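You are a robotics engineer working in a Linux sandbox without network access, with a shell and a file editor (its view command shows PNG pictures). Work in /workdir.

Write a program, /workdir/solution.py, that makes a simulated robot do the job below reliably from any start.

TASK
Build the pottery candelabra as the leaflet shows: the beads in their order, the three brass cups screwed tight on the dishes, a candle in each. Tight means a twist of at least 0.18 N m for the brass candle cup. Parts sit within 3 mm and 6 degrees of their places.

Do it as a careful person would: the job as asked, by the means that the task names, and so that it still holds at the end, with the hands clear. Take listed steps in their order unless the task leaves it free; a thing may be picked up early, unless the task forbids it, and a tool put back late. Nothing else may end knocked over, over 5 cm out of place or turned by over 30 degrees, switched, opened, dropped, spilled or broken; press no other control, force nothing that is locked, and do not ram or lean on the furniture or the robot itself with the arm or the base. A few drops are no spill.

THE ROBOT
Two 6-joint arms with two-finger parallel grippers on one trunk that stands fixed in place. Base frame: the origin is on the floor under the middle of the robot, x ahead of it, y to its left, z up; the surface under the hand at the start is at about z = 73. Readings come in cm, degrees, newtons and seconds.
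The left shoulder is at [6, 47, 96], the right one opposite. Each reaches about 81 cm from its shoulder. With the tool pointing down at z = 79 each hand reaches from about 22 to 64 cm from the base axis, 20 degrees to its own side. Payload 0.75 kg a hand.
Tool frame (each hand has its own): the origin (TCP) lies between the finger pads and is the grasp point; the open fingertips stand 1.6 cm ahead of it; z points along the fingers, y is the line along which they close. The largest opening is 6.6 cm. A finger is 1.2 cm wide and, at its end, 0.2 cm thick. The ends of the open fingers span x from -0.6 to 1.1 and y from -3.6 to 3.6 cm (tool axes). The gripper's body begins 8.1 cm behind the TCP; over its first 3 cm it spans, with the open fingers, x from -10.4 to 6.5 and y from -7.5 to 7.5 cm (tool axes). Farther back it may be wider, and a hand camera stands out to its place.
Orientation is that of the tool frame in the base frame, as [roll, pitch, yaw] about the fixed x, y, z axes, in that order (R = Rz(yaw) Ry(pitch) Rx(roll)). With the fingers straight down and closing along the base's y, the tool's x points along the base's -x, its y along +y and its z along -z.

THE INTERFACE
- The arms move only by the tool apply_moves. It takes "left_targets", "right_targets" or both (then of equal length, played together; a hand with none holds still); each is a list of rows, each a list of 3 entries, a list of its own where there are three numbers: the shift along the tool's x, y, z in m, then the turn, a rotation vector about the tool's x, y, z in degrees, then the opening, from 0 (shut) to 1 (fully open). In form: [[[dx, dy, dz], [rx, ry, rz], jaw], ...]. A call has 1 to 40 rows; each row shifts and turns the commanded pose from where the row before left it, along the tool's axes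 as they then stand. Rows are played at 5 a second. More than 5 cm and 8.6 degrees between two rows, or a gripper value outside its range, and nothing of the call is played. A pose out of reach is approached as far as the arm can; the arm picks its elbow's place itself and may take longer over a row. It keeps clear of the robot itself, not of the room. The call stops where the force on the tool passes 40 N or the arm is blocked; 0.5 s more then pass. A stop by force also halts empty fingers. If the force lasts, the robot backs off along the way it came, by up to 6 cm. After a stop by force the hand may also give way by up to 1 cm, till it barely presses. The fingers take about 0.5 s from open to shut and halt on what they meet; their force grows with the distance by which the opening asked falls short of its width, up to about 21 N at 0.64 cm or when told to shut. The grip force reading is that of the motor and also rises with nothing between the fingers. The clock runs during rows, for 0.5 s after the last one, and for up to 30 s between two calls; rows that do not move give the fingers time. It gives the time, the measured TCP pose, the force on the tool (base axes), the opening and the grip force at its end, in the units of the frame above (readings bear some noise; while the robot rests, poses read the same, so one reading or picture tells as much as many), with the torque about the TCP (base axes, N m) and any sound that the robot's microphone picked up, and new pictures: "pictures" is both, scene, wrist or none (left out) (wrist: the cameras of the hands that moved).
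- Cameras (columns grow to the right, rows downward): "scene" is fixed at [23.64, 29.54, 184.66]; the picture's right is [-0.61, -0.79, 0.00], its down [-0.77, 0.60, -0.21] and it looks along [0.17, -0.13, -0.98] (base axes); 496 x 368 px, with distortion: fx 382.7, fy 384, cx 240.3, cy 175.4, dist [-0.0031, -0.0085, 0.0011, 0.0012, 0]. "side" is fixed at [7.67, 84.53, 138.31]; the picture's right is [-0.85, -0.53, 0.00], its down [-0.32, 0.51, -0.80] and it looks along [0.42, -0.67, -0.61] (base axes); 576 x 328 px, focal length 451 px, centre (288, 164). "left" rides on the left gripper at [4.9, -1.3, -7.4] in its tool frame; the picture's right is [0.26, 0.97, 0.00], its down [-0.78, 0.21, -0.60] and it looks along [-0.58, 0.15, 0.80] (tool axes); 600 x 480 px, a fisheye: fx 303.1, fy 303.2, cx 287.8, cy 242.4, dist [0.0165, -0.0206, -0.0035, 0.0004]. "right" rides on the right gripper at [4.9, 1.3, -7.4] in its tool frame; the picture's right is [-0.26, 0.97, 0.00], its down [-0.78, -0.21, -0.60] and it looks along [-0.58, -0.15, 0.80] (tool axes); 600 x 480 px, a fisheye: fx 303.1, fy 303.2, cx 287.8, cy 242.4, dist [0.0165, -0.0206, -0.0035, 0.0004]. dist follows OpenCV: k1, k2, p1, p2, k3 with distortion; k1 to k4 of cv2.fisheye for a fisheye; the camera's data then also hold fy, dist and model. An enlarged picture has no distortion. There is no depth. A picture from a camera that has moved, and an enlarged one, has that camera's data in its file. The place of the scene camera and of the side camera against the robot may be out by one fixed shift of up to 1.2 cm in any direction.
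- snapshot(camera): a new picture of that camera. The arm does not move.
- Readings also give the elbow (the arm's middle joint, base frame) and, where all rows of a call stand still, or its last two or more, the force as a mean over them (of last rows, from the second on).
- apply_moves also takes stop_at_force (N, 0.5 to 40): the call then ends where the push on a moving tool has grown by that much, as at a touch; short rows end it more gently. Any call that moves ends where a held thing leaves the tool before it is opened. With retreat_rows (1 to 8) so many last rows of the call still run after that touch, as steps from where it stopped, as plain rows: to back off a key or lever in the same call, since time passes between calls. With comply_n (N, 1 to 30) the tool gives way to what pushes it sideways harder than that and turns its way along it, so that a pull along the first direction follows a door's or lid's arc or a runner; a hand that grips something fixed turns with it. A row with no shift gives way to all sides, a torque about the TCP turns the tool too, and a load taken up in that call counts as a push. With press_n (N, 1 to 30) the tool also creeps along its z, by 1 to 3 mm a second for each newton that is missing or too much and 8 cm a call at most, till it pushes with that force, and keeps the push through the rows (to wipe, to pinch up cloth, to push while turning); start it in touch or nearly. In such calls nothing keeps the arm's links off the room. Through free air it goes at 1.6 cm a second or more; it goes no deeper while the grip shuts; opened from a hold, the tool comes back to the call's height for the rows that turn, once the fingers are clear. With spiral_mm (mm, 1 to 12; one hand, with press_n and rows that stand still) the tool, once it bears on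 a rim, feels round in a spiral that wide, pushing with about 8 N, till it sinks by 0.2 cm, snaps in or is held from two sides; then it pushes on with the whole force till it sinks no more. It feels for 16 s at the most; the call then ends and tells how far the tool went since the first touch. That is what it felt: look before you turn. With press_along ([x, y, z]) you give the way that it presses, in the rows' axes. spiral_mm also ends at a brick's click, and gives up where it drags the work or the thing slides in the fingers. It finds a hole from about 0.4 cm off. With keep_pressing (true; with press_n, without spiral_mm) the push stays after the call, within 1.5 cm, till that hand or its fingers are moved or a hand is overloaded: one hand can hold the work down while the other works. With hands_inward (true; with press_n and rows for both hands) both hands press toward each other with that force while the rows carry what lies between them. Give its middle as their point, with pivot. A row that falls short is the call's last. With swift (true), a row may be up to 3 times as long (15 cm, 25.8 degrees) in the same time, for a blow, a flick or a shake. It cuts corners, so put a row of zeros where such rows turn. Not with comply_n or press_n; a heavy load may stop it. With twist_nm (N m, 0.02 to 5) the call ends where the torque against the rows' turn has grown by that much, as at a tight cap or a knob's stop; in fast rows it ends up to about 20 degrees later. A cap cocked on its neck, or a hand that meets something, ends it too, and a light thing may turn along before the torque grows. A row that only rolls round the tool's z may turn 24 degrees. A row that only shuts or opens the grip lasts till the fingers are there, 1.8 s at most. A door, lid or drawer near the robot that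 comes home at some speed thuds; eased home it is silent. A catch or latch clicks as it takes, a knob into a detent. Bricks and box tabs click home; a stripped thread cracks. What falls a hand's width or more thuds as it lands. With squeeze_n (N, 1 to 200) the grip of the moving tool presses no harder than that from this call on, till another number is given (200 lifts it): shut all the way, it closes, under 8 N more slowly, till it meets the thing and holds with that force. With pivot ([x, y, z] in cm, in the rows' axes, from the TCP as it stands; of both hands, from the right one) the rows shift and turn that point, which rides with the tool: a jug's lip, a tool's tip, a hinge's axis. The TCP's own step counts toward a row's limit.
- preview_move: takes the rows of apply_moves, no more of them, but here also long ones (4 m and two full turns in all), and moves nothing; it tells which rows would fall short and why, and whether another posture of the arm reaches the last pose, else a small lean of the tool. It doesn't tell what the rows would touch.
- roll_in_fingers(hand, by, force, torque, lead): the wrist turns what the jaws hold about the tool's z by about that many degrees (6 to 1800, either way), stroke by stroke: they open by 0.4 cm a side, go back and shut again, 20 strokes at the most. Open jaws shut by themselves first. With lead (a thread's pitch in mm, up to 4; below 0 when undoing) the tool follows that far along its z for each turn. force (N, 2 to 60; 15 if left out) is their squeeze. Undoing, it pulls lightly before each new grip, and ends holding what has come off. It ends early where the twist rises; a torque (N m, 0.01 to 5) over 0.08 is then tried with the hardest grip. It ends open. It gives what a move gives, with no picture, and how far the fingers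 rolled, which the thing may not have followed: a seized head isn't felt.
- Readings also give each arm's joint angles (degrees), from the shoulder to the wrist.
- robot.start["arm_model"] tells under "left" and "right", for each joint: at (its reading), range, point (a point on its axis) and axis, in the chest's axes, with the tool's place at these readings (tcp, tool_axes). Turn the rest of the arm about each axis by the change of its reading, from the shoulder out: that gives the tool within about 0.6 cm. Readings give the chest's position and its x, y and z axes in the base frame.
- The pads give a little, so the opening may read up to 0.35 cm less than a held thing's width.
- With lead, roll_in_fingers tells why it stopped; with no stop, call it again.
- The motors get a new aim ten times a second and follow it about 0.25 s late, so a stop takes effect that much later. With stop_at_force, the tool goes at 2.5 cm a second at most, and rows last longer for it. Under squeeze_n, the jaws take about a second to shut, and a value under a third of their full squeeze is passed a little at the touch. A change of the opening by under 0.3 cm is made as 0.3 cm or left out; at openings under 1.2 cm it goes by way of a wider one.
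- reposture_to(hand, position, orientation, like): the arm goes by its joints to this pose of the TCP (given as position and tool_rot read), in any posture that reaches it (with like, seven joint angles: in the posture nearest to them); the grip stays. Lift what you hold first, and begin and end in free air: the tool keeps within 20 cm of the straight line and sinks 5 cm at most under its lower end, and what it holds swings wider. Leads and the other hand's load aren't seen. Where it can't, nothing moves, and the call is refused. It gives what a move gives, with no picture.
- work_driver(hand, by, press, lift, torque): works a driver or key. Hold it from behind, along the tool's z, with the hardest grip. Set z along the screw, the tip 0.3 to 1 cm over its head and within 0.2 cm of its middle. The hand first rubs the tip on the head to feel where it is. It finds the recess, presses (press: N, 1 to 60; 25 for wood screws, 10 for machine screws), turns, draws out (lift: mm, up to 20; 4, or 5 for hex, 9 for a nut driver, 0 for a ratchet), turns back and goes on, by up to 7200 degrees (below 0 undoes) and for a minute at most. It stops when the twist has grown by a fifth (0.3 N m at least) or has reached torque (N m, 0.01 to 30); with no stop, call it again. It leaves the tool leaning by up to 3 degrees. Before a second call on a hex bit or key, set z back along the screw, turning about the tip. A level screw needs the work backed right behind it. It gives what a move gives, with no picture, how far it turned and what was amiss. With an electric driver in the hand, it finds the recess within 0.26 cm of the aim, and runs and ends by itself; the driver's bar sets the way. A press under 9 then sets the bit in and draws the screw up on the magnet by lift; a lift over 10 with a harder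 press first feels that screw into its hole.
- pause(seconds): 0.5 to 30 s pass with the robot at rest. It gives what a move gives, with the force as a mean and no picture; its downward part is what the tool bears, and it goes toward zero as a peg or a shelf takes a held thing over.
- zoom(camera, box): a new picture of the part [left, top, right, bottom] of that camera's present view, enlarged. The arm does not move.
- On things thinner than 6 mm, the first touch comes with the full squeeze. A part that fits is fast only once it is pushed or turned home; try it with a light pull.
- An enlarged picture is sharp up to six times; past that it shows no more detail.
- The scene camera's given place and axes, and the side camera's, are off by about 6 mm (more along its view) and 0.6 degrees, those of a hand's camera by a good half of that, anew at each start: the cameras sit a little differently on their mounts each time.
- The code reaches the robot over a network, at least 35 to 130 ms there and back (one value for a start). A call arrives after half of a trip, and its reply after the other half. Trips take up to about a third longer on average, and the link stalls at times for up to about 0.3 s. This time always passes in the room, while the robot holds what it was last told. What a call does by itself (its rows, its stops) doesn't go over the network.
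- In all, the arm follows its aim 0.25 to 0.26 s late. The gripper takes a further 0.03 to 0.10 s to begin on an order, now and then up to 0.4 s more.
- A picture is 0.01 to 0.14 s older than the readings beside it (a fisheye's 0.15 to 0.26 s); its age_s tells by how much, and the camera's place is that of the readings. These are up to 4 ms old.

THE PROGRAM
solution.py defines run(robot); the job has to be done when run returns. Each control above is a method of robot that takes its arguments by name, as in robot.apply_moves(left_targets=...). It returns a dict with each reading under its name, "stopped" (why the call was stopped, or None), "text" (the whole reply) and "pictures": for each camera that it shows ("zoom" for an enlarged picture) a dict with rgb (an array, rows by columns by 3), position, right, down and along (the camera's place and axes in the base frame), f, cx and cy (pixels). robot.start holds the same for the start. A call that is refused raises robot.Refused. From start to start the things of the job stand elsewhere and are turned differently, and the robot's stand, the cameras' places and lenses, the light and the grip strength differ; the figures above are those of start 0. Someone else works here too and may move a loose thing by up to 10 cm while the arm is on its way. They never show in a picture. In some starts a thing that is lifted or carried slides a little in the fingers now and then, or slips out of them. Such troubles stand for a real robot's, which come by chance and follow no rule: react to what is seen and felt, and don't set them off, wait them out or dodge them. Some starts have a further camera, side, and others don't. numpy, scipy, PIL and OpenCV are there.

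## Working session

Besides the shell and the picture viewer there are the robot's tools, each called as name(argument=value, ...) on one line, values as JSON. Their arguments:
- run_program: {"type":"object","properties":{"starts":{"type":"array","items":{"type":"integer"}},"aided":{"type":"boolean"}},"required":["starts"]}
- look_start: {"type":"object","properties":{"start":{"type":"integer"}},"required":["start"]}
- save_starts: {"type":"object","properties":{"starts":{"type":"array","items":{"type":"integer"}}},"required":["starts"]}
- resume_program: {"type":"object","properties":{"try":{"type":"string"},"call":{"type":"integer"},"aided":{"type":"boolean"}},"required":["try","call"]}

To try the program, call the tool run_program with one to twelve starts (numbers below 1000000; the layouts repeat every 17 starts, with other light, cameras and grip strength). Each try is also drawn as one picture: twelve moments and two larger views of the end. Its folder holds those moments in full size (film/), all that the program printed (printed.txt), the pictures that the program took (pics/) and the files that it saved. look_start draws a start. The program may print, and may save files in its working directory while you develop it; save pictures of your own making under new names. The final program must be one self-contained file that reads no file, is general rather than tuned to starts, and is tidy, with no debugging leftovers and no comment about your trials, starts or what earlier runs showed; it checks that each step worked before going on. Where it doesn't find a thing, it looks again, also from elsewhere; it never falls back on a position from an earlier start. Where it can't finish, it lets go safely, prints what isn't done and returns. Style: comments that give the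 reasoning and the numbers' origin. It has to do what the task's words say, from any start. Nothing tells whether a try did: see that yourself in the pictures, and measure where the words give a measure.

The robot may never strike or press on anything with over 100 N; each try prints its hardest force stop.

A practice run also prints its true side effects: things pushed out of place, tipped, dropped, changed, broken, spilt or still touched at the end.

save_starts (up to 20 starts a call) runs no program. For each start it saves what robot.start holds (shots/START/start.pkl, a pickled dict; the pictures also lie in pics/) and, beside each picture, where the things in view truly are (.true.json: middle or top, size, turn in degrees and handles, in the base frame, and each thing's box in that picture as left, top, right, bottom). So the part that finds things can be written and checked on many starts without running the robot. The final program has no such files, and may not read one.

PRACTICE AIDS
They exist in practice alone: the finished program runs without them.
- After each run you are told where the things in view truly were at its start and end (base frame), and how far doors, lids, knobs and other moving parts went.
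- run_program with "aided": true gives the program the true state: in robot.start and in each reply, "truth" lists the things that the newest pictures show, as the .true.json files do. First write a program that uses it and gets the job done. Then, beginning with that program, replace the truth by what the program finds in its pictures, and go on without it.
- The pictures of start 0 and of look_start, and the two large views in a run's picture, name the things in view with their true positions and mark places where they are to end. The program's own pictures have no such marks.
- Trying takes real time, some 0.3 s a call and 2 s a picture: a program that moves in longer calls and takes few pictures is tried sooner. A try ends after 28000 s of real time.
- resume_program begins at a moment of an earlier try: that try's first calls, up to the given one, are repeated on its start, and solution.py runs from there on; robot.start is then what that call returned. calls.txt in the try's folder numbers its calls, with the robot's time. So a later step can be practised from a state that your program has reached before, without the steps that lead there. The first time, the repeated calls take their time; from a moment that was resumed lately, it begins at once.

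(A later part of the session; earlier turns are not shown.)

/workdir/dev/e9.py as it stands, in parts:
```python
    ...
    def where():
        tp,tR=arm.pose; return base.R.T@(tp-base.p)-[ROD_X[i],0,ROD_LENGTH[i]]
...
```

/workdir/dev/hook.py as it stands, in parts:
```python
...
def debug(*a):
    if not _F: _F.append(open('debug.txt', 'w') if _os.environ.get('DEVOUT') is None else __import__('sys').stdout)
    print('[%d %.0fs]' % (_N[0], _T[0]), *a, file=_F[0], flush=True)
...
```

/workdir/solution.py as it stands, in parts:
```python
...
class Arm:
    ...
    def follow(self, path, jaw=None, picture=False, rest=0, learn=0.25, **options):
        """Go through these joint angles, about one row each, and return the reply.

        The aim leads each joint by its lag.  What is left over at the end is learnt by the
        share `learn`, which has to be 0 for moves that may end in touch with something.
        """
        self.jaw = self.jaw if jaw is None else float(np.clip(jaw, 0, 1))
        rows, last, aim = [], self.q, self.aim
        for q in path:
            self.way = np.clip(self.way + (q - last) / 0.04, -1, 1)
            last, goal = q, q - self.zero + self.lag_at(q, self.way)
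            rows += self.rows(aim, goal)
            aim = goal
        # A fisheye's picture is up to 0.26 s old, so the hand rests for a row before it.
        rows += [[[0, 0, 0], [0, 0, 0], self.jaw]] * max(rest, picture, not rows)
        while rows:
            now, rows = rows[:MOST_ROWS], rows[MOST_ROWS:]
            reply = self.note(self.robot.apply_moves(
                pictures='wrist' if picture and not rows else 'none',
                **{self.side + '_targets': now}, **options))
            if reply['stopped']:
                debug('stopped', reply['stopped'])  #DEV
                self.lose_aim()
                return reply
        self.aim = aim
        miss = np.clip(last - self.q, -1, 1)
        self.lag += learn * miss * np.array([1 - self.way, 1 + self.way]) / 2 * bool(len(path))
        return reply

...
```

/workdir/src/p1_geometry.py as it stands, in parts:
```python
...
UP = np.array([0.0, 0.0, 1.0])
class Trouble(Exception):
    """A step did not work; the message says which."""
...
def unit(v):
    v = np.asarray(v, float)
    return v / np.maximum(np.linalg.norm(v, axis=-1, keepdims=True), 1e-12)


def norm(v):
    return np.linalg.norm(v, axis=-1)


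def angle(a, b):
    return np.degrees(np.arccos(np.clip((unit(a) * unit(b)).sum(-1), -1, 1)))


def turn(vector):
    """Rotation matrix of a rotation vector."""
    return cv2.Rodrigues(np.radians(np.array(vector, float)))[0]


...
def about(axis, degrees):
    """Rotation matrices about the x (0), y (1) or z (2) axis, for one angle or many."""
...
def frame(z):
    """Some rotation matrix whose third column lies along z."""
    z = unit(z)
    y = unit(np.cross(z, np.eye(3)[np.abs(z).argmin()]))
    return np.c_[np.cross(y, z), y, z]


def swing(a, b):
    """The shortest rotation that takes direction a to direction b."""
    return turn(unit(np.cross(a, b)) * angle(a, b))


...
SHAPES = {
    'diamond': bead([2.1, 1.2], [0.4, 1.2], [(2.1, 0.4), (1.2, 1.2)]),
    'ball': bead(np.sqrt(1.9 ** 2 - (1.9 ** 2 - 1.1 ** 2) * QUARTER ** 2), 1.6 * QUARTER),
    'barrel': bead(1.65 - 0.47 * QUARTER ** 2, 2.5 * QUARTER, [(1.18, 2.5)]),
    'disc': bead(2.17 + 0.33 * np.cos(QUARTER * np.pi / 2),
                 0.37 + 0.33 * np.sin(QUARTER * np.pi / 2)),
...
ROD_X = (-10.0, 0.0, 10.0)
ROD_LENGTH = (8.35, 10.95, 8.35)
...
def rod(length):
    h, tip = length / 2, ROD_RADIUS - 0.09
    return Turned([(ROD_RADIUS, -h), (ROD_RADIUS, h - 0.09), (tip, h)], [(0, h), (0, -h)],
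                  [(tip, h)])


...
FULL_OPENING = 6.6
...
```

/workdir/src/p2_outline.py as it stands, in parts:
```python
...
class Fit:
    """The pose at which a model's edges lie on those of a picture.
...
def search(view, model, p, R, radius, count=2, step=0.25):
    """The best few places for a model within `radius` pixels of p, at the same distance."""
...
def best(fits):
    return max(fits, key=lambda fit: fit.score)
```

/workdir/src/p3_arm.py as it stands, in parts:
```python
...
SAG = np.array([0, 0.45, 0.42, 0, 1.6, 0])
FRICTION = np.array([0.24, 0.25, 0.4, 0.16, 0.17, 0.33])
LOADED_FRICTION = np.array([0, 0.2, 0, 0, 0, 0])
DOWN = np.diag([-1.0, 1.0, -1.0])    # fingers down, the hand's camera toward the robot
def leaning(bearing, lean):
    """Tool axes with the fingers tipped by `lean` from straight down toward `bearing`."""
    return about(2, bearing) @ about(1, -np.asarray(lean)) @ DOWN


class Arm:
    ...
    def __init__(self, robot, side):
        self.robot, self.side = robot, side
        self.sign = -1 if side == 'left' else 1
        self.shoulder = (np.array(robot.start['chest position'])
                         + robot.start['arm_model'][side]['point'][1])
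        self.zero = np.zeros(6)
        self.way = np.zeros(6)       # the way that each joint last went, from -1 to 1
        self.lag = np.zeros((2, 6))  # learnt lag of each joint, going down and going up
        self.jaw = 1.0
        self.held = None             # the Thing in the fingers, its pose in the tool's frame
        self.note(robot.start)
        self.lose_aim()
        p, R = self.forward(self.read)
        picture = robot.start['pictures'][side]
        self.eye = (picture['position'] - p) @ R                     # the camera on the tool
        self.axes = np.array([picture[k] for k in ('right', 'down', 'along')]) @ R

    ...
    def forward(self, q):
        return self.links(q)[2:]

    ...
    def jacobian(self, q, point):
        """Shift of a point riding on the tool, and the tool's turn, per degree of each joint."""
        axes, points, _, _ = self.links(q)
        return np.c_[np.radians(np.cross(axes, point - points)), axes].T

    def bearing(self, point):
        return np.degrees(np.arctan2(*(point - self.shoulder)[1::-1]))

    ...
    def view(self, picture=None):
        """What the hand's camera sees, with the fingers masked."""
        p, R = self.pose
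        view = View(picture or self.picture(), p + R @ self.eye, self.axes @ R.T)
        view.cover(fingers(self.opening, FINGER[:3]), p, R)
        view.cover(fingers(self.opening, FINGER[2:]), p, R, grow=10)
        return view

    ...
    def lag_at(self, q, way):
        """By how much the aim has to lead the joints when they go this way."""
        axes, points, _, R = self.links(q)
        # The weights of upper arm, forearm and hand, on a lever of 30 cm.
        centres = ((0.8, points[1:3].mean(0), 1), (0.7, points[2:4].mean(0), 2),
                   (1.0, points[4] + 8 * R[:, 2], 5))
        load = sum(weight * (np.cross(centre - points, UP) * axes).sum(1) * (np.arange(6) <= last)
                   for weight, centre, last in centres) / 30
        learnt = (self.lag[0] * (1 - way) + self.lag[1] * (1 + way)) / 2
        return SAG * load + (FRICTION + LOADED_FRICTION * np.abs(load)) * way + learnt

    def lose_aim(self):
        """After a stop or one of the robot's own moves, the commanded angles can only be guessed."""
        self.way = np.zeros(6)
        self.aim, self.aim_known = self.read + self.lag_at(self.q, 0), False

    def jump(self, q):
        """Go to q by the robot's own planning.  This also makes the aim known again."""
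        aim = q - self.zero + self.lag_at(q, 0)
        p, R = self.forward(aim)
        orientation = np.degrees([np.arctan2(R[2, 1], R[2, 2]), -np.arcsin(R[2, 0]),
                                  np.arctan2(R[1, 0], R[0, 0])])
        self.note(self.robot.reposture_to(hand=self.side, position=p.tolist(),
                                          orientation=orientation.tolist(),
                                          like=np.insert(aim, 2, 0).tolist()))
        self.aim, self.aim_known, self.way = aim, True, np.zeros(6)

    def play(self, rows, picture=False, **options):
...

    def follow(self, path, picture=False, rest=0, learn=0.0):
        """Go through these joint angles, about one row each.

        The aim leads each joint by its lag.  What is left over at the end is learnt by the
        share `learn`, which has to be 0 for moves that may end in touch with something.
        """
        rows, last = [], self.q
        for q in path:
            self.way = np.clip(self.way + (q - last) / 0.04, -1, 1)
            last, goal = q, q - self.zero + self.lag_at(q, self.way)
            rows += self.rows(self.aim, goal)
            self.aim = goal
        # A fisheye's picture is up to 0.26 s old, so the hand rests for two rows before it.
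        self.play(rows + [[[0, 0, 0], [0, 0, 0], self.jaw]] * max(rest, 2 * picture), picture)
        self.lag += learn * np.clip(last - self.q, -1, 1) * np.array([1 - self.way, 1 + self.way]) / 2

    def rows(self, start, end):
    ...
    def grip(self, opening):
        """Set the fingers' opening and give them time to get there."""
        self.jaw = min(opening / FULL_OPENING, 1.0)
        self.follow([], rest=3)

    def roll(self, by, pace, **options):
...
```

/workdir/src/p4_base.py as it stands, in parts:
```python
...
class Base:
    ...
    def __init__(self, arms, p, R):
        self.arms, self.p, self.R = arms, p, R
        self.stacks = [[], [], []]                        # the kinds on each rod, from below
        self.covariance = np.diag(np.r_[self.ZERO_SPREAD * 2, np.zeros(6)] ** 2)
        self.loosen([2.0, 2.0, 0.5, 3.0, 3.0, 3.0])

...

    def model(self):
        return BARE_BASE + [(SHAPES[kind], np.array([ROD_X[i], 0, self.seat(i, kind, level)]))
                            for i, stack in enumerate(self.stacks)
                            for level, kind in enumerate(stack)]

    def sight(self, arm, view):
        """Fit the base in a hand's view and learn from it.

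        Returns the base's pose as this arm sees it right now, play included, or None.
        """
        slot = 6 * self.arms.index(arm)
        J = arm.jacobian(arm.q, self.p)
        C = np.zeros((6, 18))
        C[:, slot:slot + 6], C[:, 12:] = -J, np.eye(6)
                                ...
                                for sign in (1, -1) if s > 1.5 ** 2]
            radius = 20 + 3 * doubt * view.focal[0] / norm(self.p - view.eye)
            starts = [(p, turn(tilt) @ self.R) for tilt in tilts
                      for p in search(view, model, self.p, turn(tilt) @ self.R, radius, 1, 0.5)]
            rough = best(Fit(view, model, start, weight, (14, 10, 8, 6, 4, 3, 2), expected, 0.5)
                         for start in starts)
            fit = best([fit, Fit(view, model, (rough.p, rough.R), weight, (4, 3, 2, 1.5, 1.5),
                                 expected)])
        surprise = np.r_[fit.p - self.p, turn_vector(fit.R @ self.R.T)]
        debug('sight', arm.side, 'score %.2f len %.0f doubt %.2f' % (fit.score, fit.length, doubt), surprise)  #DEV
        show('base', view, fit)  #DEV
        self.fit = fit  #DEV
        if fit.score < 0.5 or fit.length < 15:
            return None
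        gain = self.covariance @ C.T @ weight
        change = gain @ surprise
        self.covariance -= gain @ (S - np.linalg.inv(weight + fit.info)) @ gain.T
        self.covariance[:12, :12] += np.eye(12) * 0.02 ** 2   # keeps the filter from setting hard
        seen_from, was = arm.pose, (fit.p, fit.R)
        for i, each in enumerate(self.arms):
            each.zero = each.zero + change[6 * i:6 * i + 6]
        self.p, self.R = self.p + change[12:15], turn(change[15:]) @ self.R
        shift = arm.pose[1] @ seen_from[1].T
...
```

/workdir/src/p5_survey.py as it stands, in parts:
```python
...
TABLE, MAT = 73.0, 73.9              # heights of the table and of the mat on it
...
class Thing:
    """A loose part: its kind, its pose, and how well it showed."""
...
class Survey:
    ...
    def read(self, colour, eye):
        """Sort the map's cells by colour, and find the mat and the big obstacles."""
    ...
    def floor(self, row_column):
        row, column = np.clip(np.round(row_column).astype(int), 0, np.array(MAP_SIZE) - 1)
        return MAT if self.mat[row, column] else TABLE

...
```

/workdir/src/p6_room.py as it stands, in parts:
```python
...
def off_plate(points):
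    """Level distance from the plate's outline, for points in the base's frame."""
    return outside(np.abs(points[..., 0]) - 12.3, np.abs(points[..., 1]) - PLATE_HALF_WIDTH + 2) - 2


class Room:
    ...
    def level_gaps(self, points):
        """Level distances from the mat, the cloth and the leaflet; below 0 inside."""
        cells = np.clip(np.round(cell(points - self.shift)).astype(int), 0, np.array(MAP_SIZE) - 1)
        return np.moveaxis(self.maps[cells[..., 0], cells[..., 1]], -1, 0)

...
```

```bash
cd /workdir && python - <<'E'
import re
s=open('src/p3_arm.py').read()
s=s.replace("""        self.lag = np.zeros((2, 6))  # learnt lag of each joint, going down and going up
""","""        self.bias = np.zeros(6)      # the lag that the last free move showed beyond the model's
""")
s=s.replace("""        learnt = (self.lag[0] * (1 - way) + self.lag[1] * (1 + way)) / 2
        return SAG * load + (FRICTION + LOADED_FRICTION * np.abs(load)) * way + learnt
""","""        return SAG * load + (FRICTION + LOADED_FRICTION * np.abs(load)) * way + self.bias
""")
s=s.replace('''        """After a stop or one of the robot's own moves, the commanded angles can only be guessed."""
        self.way = np.zeros(6)
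        self.aim, self.aim_known = self.read + self.lag_at(self.q, 0), False
''','''        """At the start and after a stop, the commanded angles can only be guessed."""
        self.way = np.zeros(6)
        self.aim = self.read + self.lag_at(self.q, 0)
''')
s=s.replace("""        aim = q - self.zero + self.lag_at(q, 0)
        p, R = self.forward(aim)""","""        self.bias, self.way = np.zeros(6), np.zeros(6)
        aim = q - self.zero + self.lag_at(q, 0)
        p, R = self.forward(aim)""")
s=s.replace("""        self.aim, self.aim_known, self.way = aim, True, np.zeros(6)
""","""        self.aim = aim
""")
s=s.replace('''    def follow(self, path, picture=False, rest=0, learn=0.0):
        """Go through these joint angles, about one row each.

        The aim leads each joint by its lag.  What is left over at the end is learnt by the
        share `learn`, which has to be 0 for moves that may end in touch with something.
        """''','''    def follow(self, path, picture=False, rest=0, free=True):
        """Go through these joint angles, about one row each.

        The aim leads each joint by its lag.  What is left over at the end of a `free` move,
        one that ends in touch with nothing, is added to that lead.
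        """''')
s=s.replace("""        self.lag += learn * np.clip(last - self.q, -1, 1) * np.array([1 - self.way, 1 + self.way]) / 2
""","""        debug('  follow', self.side, len(rows), 'miss', last - self.q, 'xyz', self.pose[0] - self.forward(last)[0], 'F', self.reply[self.side + '_wrist_force'], '' if free else 'touch')  #DEV
        if free:
            self.bias = np.clip(self.bias + last - self.q, -1.5, 1.5)
""")
s=s.replace("""        self.follow([], rest=3)
""","""        self.follow([], rest=3, free=False)
""")
open('src/p3_arm.py','w').write(s)

s=open('src/p4_base.py').read()
old=s[s.index("    def sight(self, arm, view):"):s.index("        surprise = np.r_")]
new='''    def match(self, view, R, spread):
        """The best fit in a view, for a pose that is expected with this covariance."""
        weight, model, expected = np.linalg.inv(spread), self.model(), (self.p, R)
        doubt = np.sqrt(np.linalg.eigvalsh(spread[:3, :3])[-1])
        fit = Fit(view, model, expected, weight, (8, 5, 3, 2, 1.5, 1.5))
        if doubt < 0.25 and fit.score > 0.6:
            return fit
        # Too unsure for a fit from one start: search the picture at several tilts.
        variances, ways = np.linalg.eigh(spread[3:, 3:])
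        tilts = [0 * UP] + [sign * np.sqrt(v) * way for v, way in zip(variances, ways.T)
                            for sign in (1, -1) if v > 1.5 ** 2]
        radius = 20 + 3 * doubt * view.focal[0] / norm(self.p - view.eye)
        starts = [(p, turn(tilt) @ R) for tilt in tilts
                  for p in search(view, model, self.p, turn(tilt) @ R, radius, 1, 0.5)]
        rough = best(Fit(view, model, start, weight, (14, 10, 8, 6, 4, 3, 2), expected, 0.5)
                     for start in starts)
        return best([fit, Fit(view, model, (rough.p, rough.R), weight, (4, 3, 2, 1.5, 1.5), expected)])

    def sight(self, arm, view):
        """Fit the base in a hand's view and learn from it.

        Returns the base's pose as this arm sees it right now, play included.
        """
        slot = 6 * self.arms.index(arm)
        J = arm.jacobian(arm.q, self.p)
        C = np.zeros((6, 18))
        C[:, slot:slot + 6], C[:, 12:] = -J, np.eye(6)
        S = C @ self.covariance @ C.T + (J * self.PLAY ** 2) @ J.T + np.diag([0.03] * 3 + [0.1] * 3) ** 2
        weight, fit = np.linalg.inv(S), self.match(view, self.R, S)
        if not self.ends_known:
            other = self.match(view, self.R @ about(2, 180), S)
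            debug('ends %.2f %.2f' % (fit.score, other.score))  #DEV
            if other.score > fit.score:
                fit, self.R = other, self.R @ about(2, 180)
'''
s=s.replace(old,new)
s=s.replace("""'score %.2f len %.0f doubt %.2f' % (fit.score, fit.length, doubt), surprise)""","""'score %.2f len %.0f doubt %.2f' % (fit.score, fit.length, np.sqrt(np.linalg.eigvalsh(S[:3, :3])[-1])), surprise)""")
s=s.replace("""            return None
        gain =""","""            raise Trouble('the base is not where it was expected')
        self.ends_known = True
        gain =""")
s=s.replace("""        self.covariance = np.diag(np.r_[""","""        self.ends_known = False                           # from overhead they look alike
        self.covariance = np.diag(np.r_[""")
open('src/p4_base.py','w').write(s)
E
cat > src/p7_plan.py <<'E'
# ------------------------------------------------------------------------------------- planning

# Where a part is gripped: the tool's x and z at which its middle sits, and how far up its own
# axis the grip is moved.  Flat parts sit near the fingertips, which then stay off the floor; a
# cup sits on the tool's axis, round which it is turned; a candle's foot stays free for the cup.
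GRIPS = {'diamond': (0.3, 0.9, 0), 'ball': (0.3, 0.9, 0), 'barrel': (0.3, 0.9, 0),
         'disc': (0.3, 1.2, 0), 'dish': (0.3, 1.1, 0.25), 'cup': (0.05, 1.1, 0),
         'candle': (0.3, 0.9, 1.0)}
BEADS = ('diamond', 'ball', 'barrel', 'disc')          # these may go on either way up
LEANS = np.r_[0:75:5, 75:180:15]     # angles between the fingers and a part's axis
LOOK = (5, 3)                        # a hand looks at its work from so far back and so far up
HOVER = 3.0                          # a part is first held this high over its rod
UPRIGHT_REACH = 53.5                 # from a shoulder, fingers down; 56.7 with nothing to spare


def gripped(kind, lean):
    """A part as it sits in the fingers, with its pose in the tool's frame."""
    x, z, up = GRIPS[kind]
    R = leaning(0, lean).T
    return Thing(kind, np.array([x, 0, z]) - up * R[:, 2], R, 1.0)


def open_for(kind, room):
    """The fingers' opening that leaves this much room on each side of a part."""
    return min(2 * (SHAPES[kind].radius + room), FULL_OPENING)


def resting_height(shape, axis):
    """Height of a part's middle over the floor that it touches."""
    return -(shape.cloud @ frame(axis)[2]).min()


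class Plan:
    """A pose at which an arm has a part in its fingers, and how awkward that is."""

    def __init__(self, cost, arm, held, p, R, thing=None):
        self.cost, self.arm, self.held, self.p, self.R, self.thing = cost, arm, held, p, R, thing


def cheapest(plans):
    return min(plans, key=lambda plan: plan.cost, default=Plan(NO_WAY, None, None, None, None))


class Planner:
    """Chooses hands, grips and places."""

    def __init__(self, arms):
        self.arms, self.room = arms, None
        self.failures = []           # places at which a grip has come to nothing
        self.variety = 0.0           # grows with trouble, so that a new try is made another way
        self.random = np.random.default_rng(0)

    def pose(self, arm, held, point, axis, opening, stations, without=(), extra=None):
        """The best of all tool poses that have a held part at this point, along this axis."""
        R = (frame(axis) @ about(2, np.arange(0, 360, 10))
             @ swing(DOWN @ held.R[:, 2], UP) @ DOWN)
        p = point - R @ held.p
        cost = self.room.cost(arm, p, R, opening, stations, without)
        cost += self.variety * self.random.random(len(cost)) + (extra(p, R) if extra else 0)
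        return Plan(cost.min(), arm, held, p[cost.argmin()], R[cost.argmin()])

    def mount(self, arm, held, index):
        """How to put a held part into its place on a rod."""
        base, lean = self.room.base, angle(held.R[:, 2], -UP)
        seat = base.seat(index, held.kind)
        rise = base.mouth(index, held.kind) + HOVER + held.shape.half - seat
        plan = self.pose(arm, held, base.p + base.R @ [ROD_X[index], 0, seat], base.R[:, 2],
                         open_for(held.kind, 0.6), [(0, 0), (0, rise), LOOK])
        if held.kind == 'cup':       # it has to run true when the last joint turns
            plan.cost += NO_WAY * (lean > 4 or norm(held.p[:2]) > 0.35)
        else:                        # from a leaning hand, the camera sees under the part
            plan.cost += (max(30 - lean, 0) / 20) ** 2
        return plan

    def mounters(self, kind, index):
        """The arms that could mount a part of this kind with a good grip."""
        held = gripped(kind, 0 if kind == 'cup' else 35)
        return [arm for arm in self.arms if self.mount(arm, held, index).cost < NO_WAY]

    def onward(self, arm, kind, index):
        """For each lean of the grip, the cost of all that follows it.

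        Where a part can't be mounted at once it is set down and taken anew: upright, for which
        the camera under the hand allows a lean of 55, or else lying and turned another way.
        """
        costs = np.where(LEANS <= 55, 15.0, NO_WAY)
        if kind in ('barrel', 'ball', 'cup', 'candle'):
            costs[(LEANS > 55) & (LEANS <= 135)] = 35
        if index is None:
            return costs
        costs += 10 * (arm not in self.mounters(kind, index))
        return np.minimum(costs, [self.mount(arm, gripped(kind, lean), index).cost for lean in LEANS])

    def grasp(self, things, index, current=None):
        """The best grip on one of these things of one kind, given the rod that it is for.

        With `current`, a plan whose hand is already there, small changes are preferred.
        """
        plans = []
        for arm in self.arms if things else ():
            kind, onward = things[0].kind, self.onward(arm, things[0].kind, index)
            stay = current and arm is current.arm
            extra = (lambda p, R: norm((R - current.R).reshape(-1, 9))) if stay else None
            for thing in things:
                axes = [thing.R[:, 2]] + [-thing.R[:, 2]] * (kind in BEADS)
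                more = (30 * max(0.6 - thing.score, 0) + 4 * (current is not None and not stay)
                        + arm.parked + 8 * sum(norm(thing.p - p) < 3 for p in self.failures))
                for axis in axes:
                    for lean, later in zip(LEANS, onward):
                        if later < NO_WAY and abs(angle(axis, UP) - lean) < 75:
                            plan = self.pose(arm, gripped(kind, lean), thing.p, axis,
                                             open_for(kind, 1.0), [(0, 0), (2.5, 0), LOOK, (0, 4)],
                                             [thing], extra)
                            plan.cost, plan.thing = plan.cost + later + more, thing
                            plans.append(plan)
        return cheapest(plans)

    def set_down(self, arm, index=None, shift=None):
        """Where to put the held part, to take it anew for a rod or to let the base pass."""
        room, held = self.room, arm.held
        spots = np.mgrid[24:66:3, -45:46:3, 0:1].reshape(3, -1).T.astype(float)
        spots[:, 2] = room.floor(spots)
        free = room.gaps(spots + 2 * UP, 0)[:, 1:].min(1)
        if shift is not None:
            free = np.minimum(free, self.swept(spots, shift[None])[0])
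        next_arms = self.arms if index is None else self.mounters(held.kind, index) or self.arms
        away = np.array([norm((spots - each.shoulder)[:, :2]) for each in next_arms])
        size = max(held.shape.radius, held.shape.half)
        cost = (np.maximum(np.abs(away.min(0) - 42) - 8, 0) + 0.4 * np.maximum(9 - free, 0) ** 2
                + 0.05 * norm(spots - arm.pose[0]) + 2 * (away.min(0) > 52)
                + NO_WAY * (free < size + 2) + NO_WAY * (np.abs(room.level_gaps(spots)[0]) < size + 1.5)
                + NO_WAY * (norm((spots - arm.shoulder)[:, :2]) > 72))
        plans = []
        for k in np.argsort(cost)[:100]:
            outward = unit((spots[k] - next_arms[away[:, k].argmin()].shoulder) * [1, 1, 0])
            for axis, more in ((UP, 0), (outward, 25)):
                if more == 0 or held.kind not in ('disc', 'dish'):
                    point = spots[k] + resting_height(held.shape, axis) * UP
                    plans.append(self.pose(arm, held, point, axis, open_for(held.kind, 0.8),
                                           [(0, 0), (0, 4), LOOK]))
                    plans[-1].cost += cost[k] + more
            if cheapest(plans).cost < cost[k] + 2:
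                break
        return cheapest(plans)

    def swept(self, points, shifts):
        """For each shift of the base, how near its plate comes to each point on the way."""
        base = self.room.base
        places = base.p + shifts[:, None, None] * np.linspace(0, 1, 12)[:, None]
        return off_plate((points[:, None] - places) @ about(2, base.yaw)).min(-1)

    def reach_of_rods(self, shifts):
        """For each shift of the base, the longest way from a rod's tip to the nearer shoulder."""
        base = self.room.base
        tips = base.p + shifts[:, None] + np.outer(ROD_X, base.R[:, 0])
        return np.min([norm((tips - arm.shoulder)[..., :2]) for arm in self.arms], 0).max(-1)

    def drag(self):
        """How to pull the base to where the cups can be screwed on from straight above.

        Returns the shift, the things in its way, and the grip on the middle rod.
        """
        room, base = self.room, self.room.base
        shifts = np.mgrid[-28:1, -24:25, 0:1].reshape(3, -1).T.astype(float)
        shifts = shifts[shifts[:, 0] <= -0.03 * np.abs(shifts[:, 1])]    # never up onto the mat
        rim = np.mgrid[-15:16:2, -5.4:5.5:5.4, 0:1].reshape(3, -1).T @ about(2, base.yaw).T
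        rim = base.p + shifts[:, None] + rim
        on_mat = (room.floor(rim) == MAT).mean(1)
        points = np.array([thing.p for thing in room.things]).reshape(-1, 3)
        gaps = self.swept(points, shifts) - [thing.shape.radius for thing in room.things]
        # Half on the mat it would rock on the mat's edge.  The robot's stand begins at x = 18.
        cost = (0.2 * norm(shifts) + 3 * (on_mat % 1 > 0) + 40 * on_mat * (1 - on_mat)
                + 5 * (gaps < 1.5).sum(1) + 0.5 * (gaps < 4).sum(1)
                + 0.5 * np.maximum(self.reach_of_rods(shifts) - UPRIGHT_REACH + 2, 0)
                + NO_WAY * (self.reach_of_rods(shifts) > UPRIGHT_REACH)
                + NO_WAY * (rim[..., 0].min(1) < 18.5))
        for k in np.argsort(cost)[:40]:
            in_way = [thing for thing, gap in zip(room.things, gaps[k]) if gap < 1.5]
            plan = cheapest(self.pinch(arm, lean, shifts[k], in_way)
                            for arm in self.arms for lean in (30, 38, 46))
            if cost[k] < NO_WAY and plan.cost < 25:
                return shifts[k], in_way, plan
        raise Trouble('there is no way to bring the base within reach')

    def pinch(self, arm, lean, shift, gone):
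        """A grip on the middle rod, low down so that the base doesn't tip when it is pulled."""
        room, held = self.room, gripped('ball', lean)

        def on_the_way(p, R):
            return sum(room.cost(arm, p + share * shift, R, 3.0, [(0, 0), LOOK], gone + [room.base])
                       for share in (0.33, 0.67, 1)) / 2
        return self.pose(arm, held, room.base.p + 2.2 * room.base.R[:, 2], room.base.R[:, 2], 3.0,
                         [(0, 0), LOOK], gone, on_the_way)

    def overview(self, arm, lean, roll):
        """A pose near this lean and roll from which the hand's camera sees the whole base."""
        middle = self.room.base.p + 3 * UP
        more, distance = np.mgrid[0:40:2, 25:38:3].reshape(2, -1)
        R = leaning(arm.bearing(middle), lean + more) @ about(2, roll)
        # The base then shows just clear of the fingers, 13 degrees inward from the tool's z.
        ahead = np.array([4.9, 0, -7.4]) + np.outer(distance, about(1, -13)[:, 2])
        p = middle - (R @ ahead[..., None])[..., 0]
        cost = self.room.cost(arm, p, R, FULL_OPENING, [(0, 0), (-2, 0)]) + 0.3 * more + 0.5 * distance
        return Plan(cost.min(), arm, None, p[cost.argmin()], R[cost.argmin()])


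E
python - <<'E'
s=open('/workdir/src/p4_base.py').read()
s=s.replace('''    def model(self):
''','''    def mouth(self, index, kind):
        """Height over the plate at which a part's foot has to enter: a rod's tip or a cup's rim."""
        if kind == 'candle':
            return self.seat(index, 'cup', -1) + SHAPES['cup'].half
        return ROD_LENGTH[index]

    @property
    def yaw(self):
        return np.degrees(np.arctan2(self.R[1, 0], self.R[0, 0]))

    def model(self):
''')
open('/workdir/src/p4_base.py','w').write(s)
s=open('/workdir/src/p3_arm.py').read()
s=s.replace("""        self.held = None             # the Thing""","""        self.parked = self.calibrated = False
        self.held = None             # the Thing""")
open('/workdir/src/p3_arm.py','w').write(s)
E
```

```text
(no output)
```

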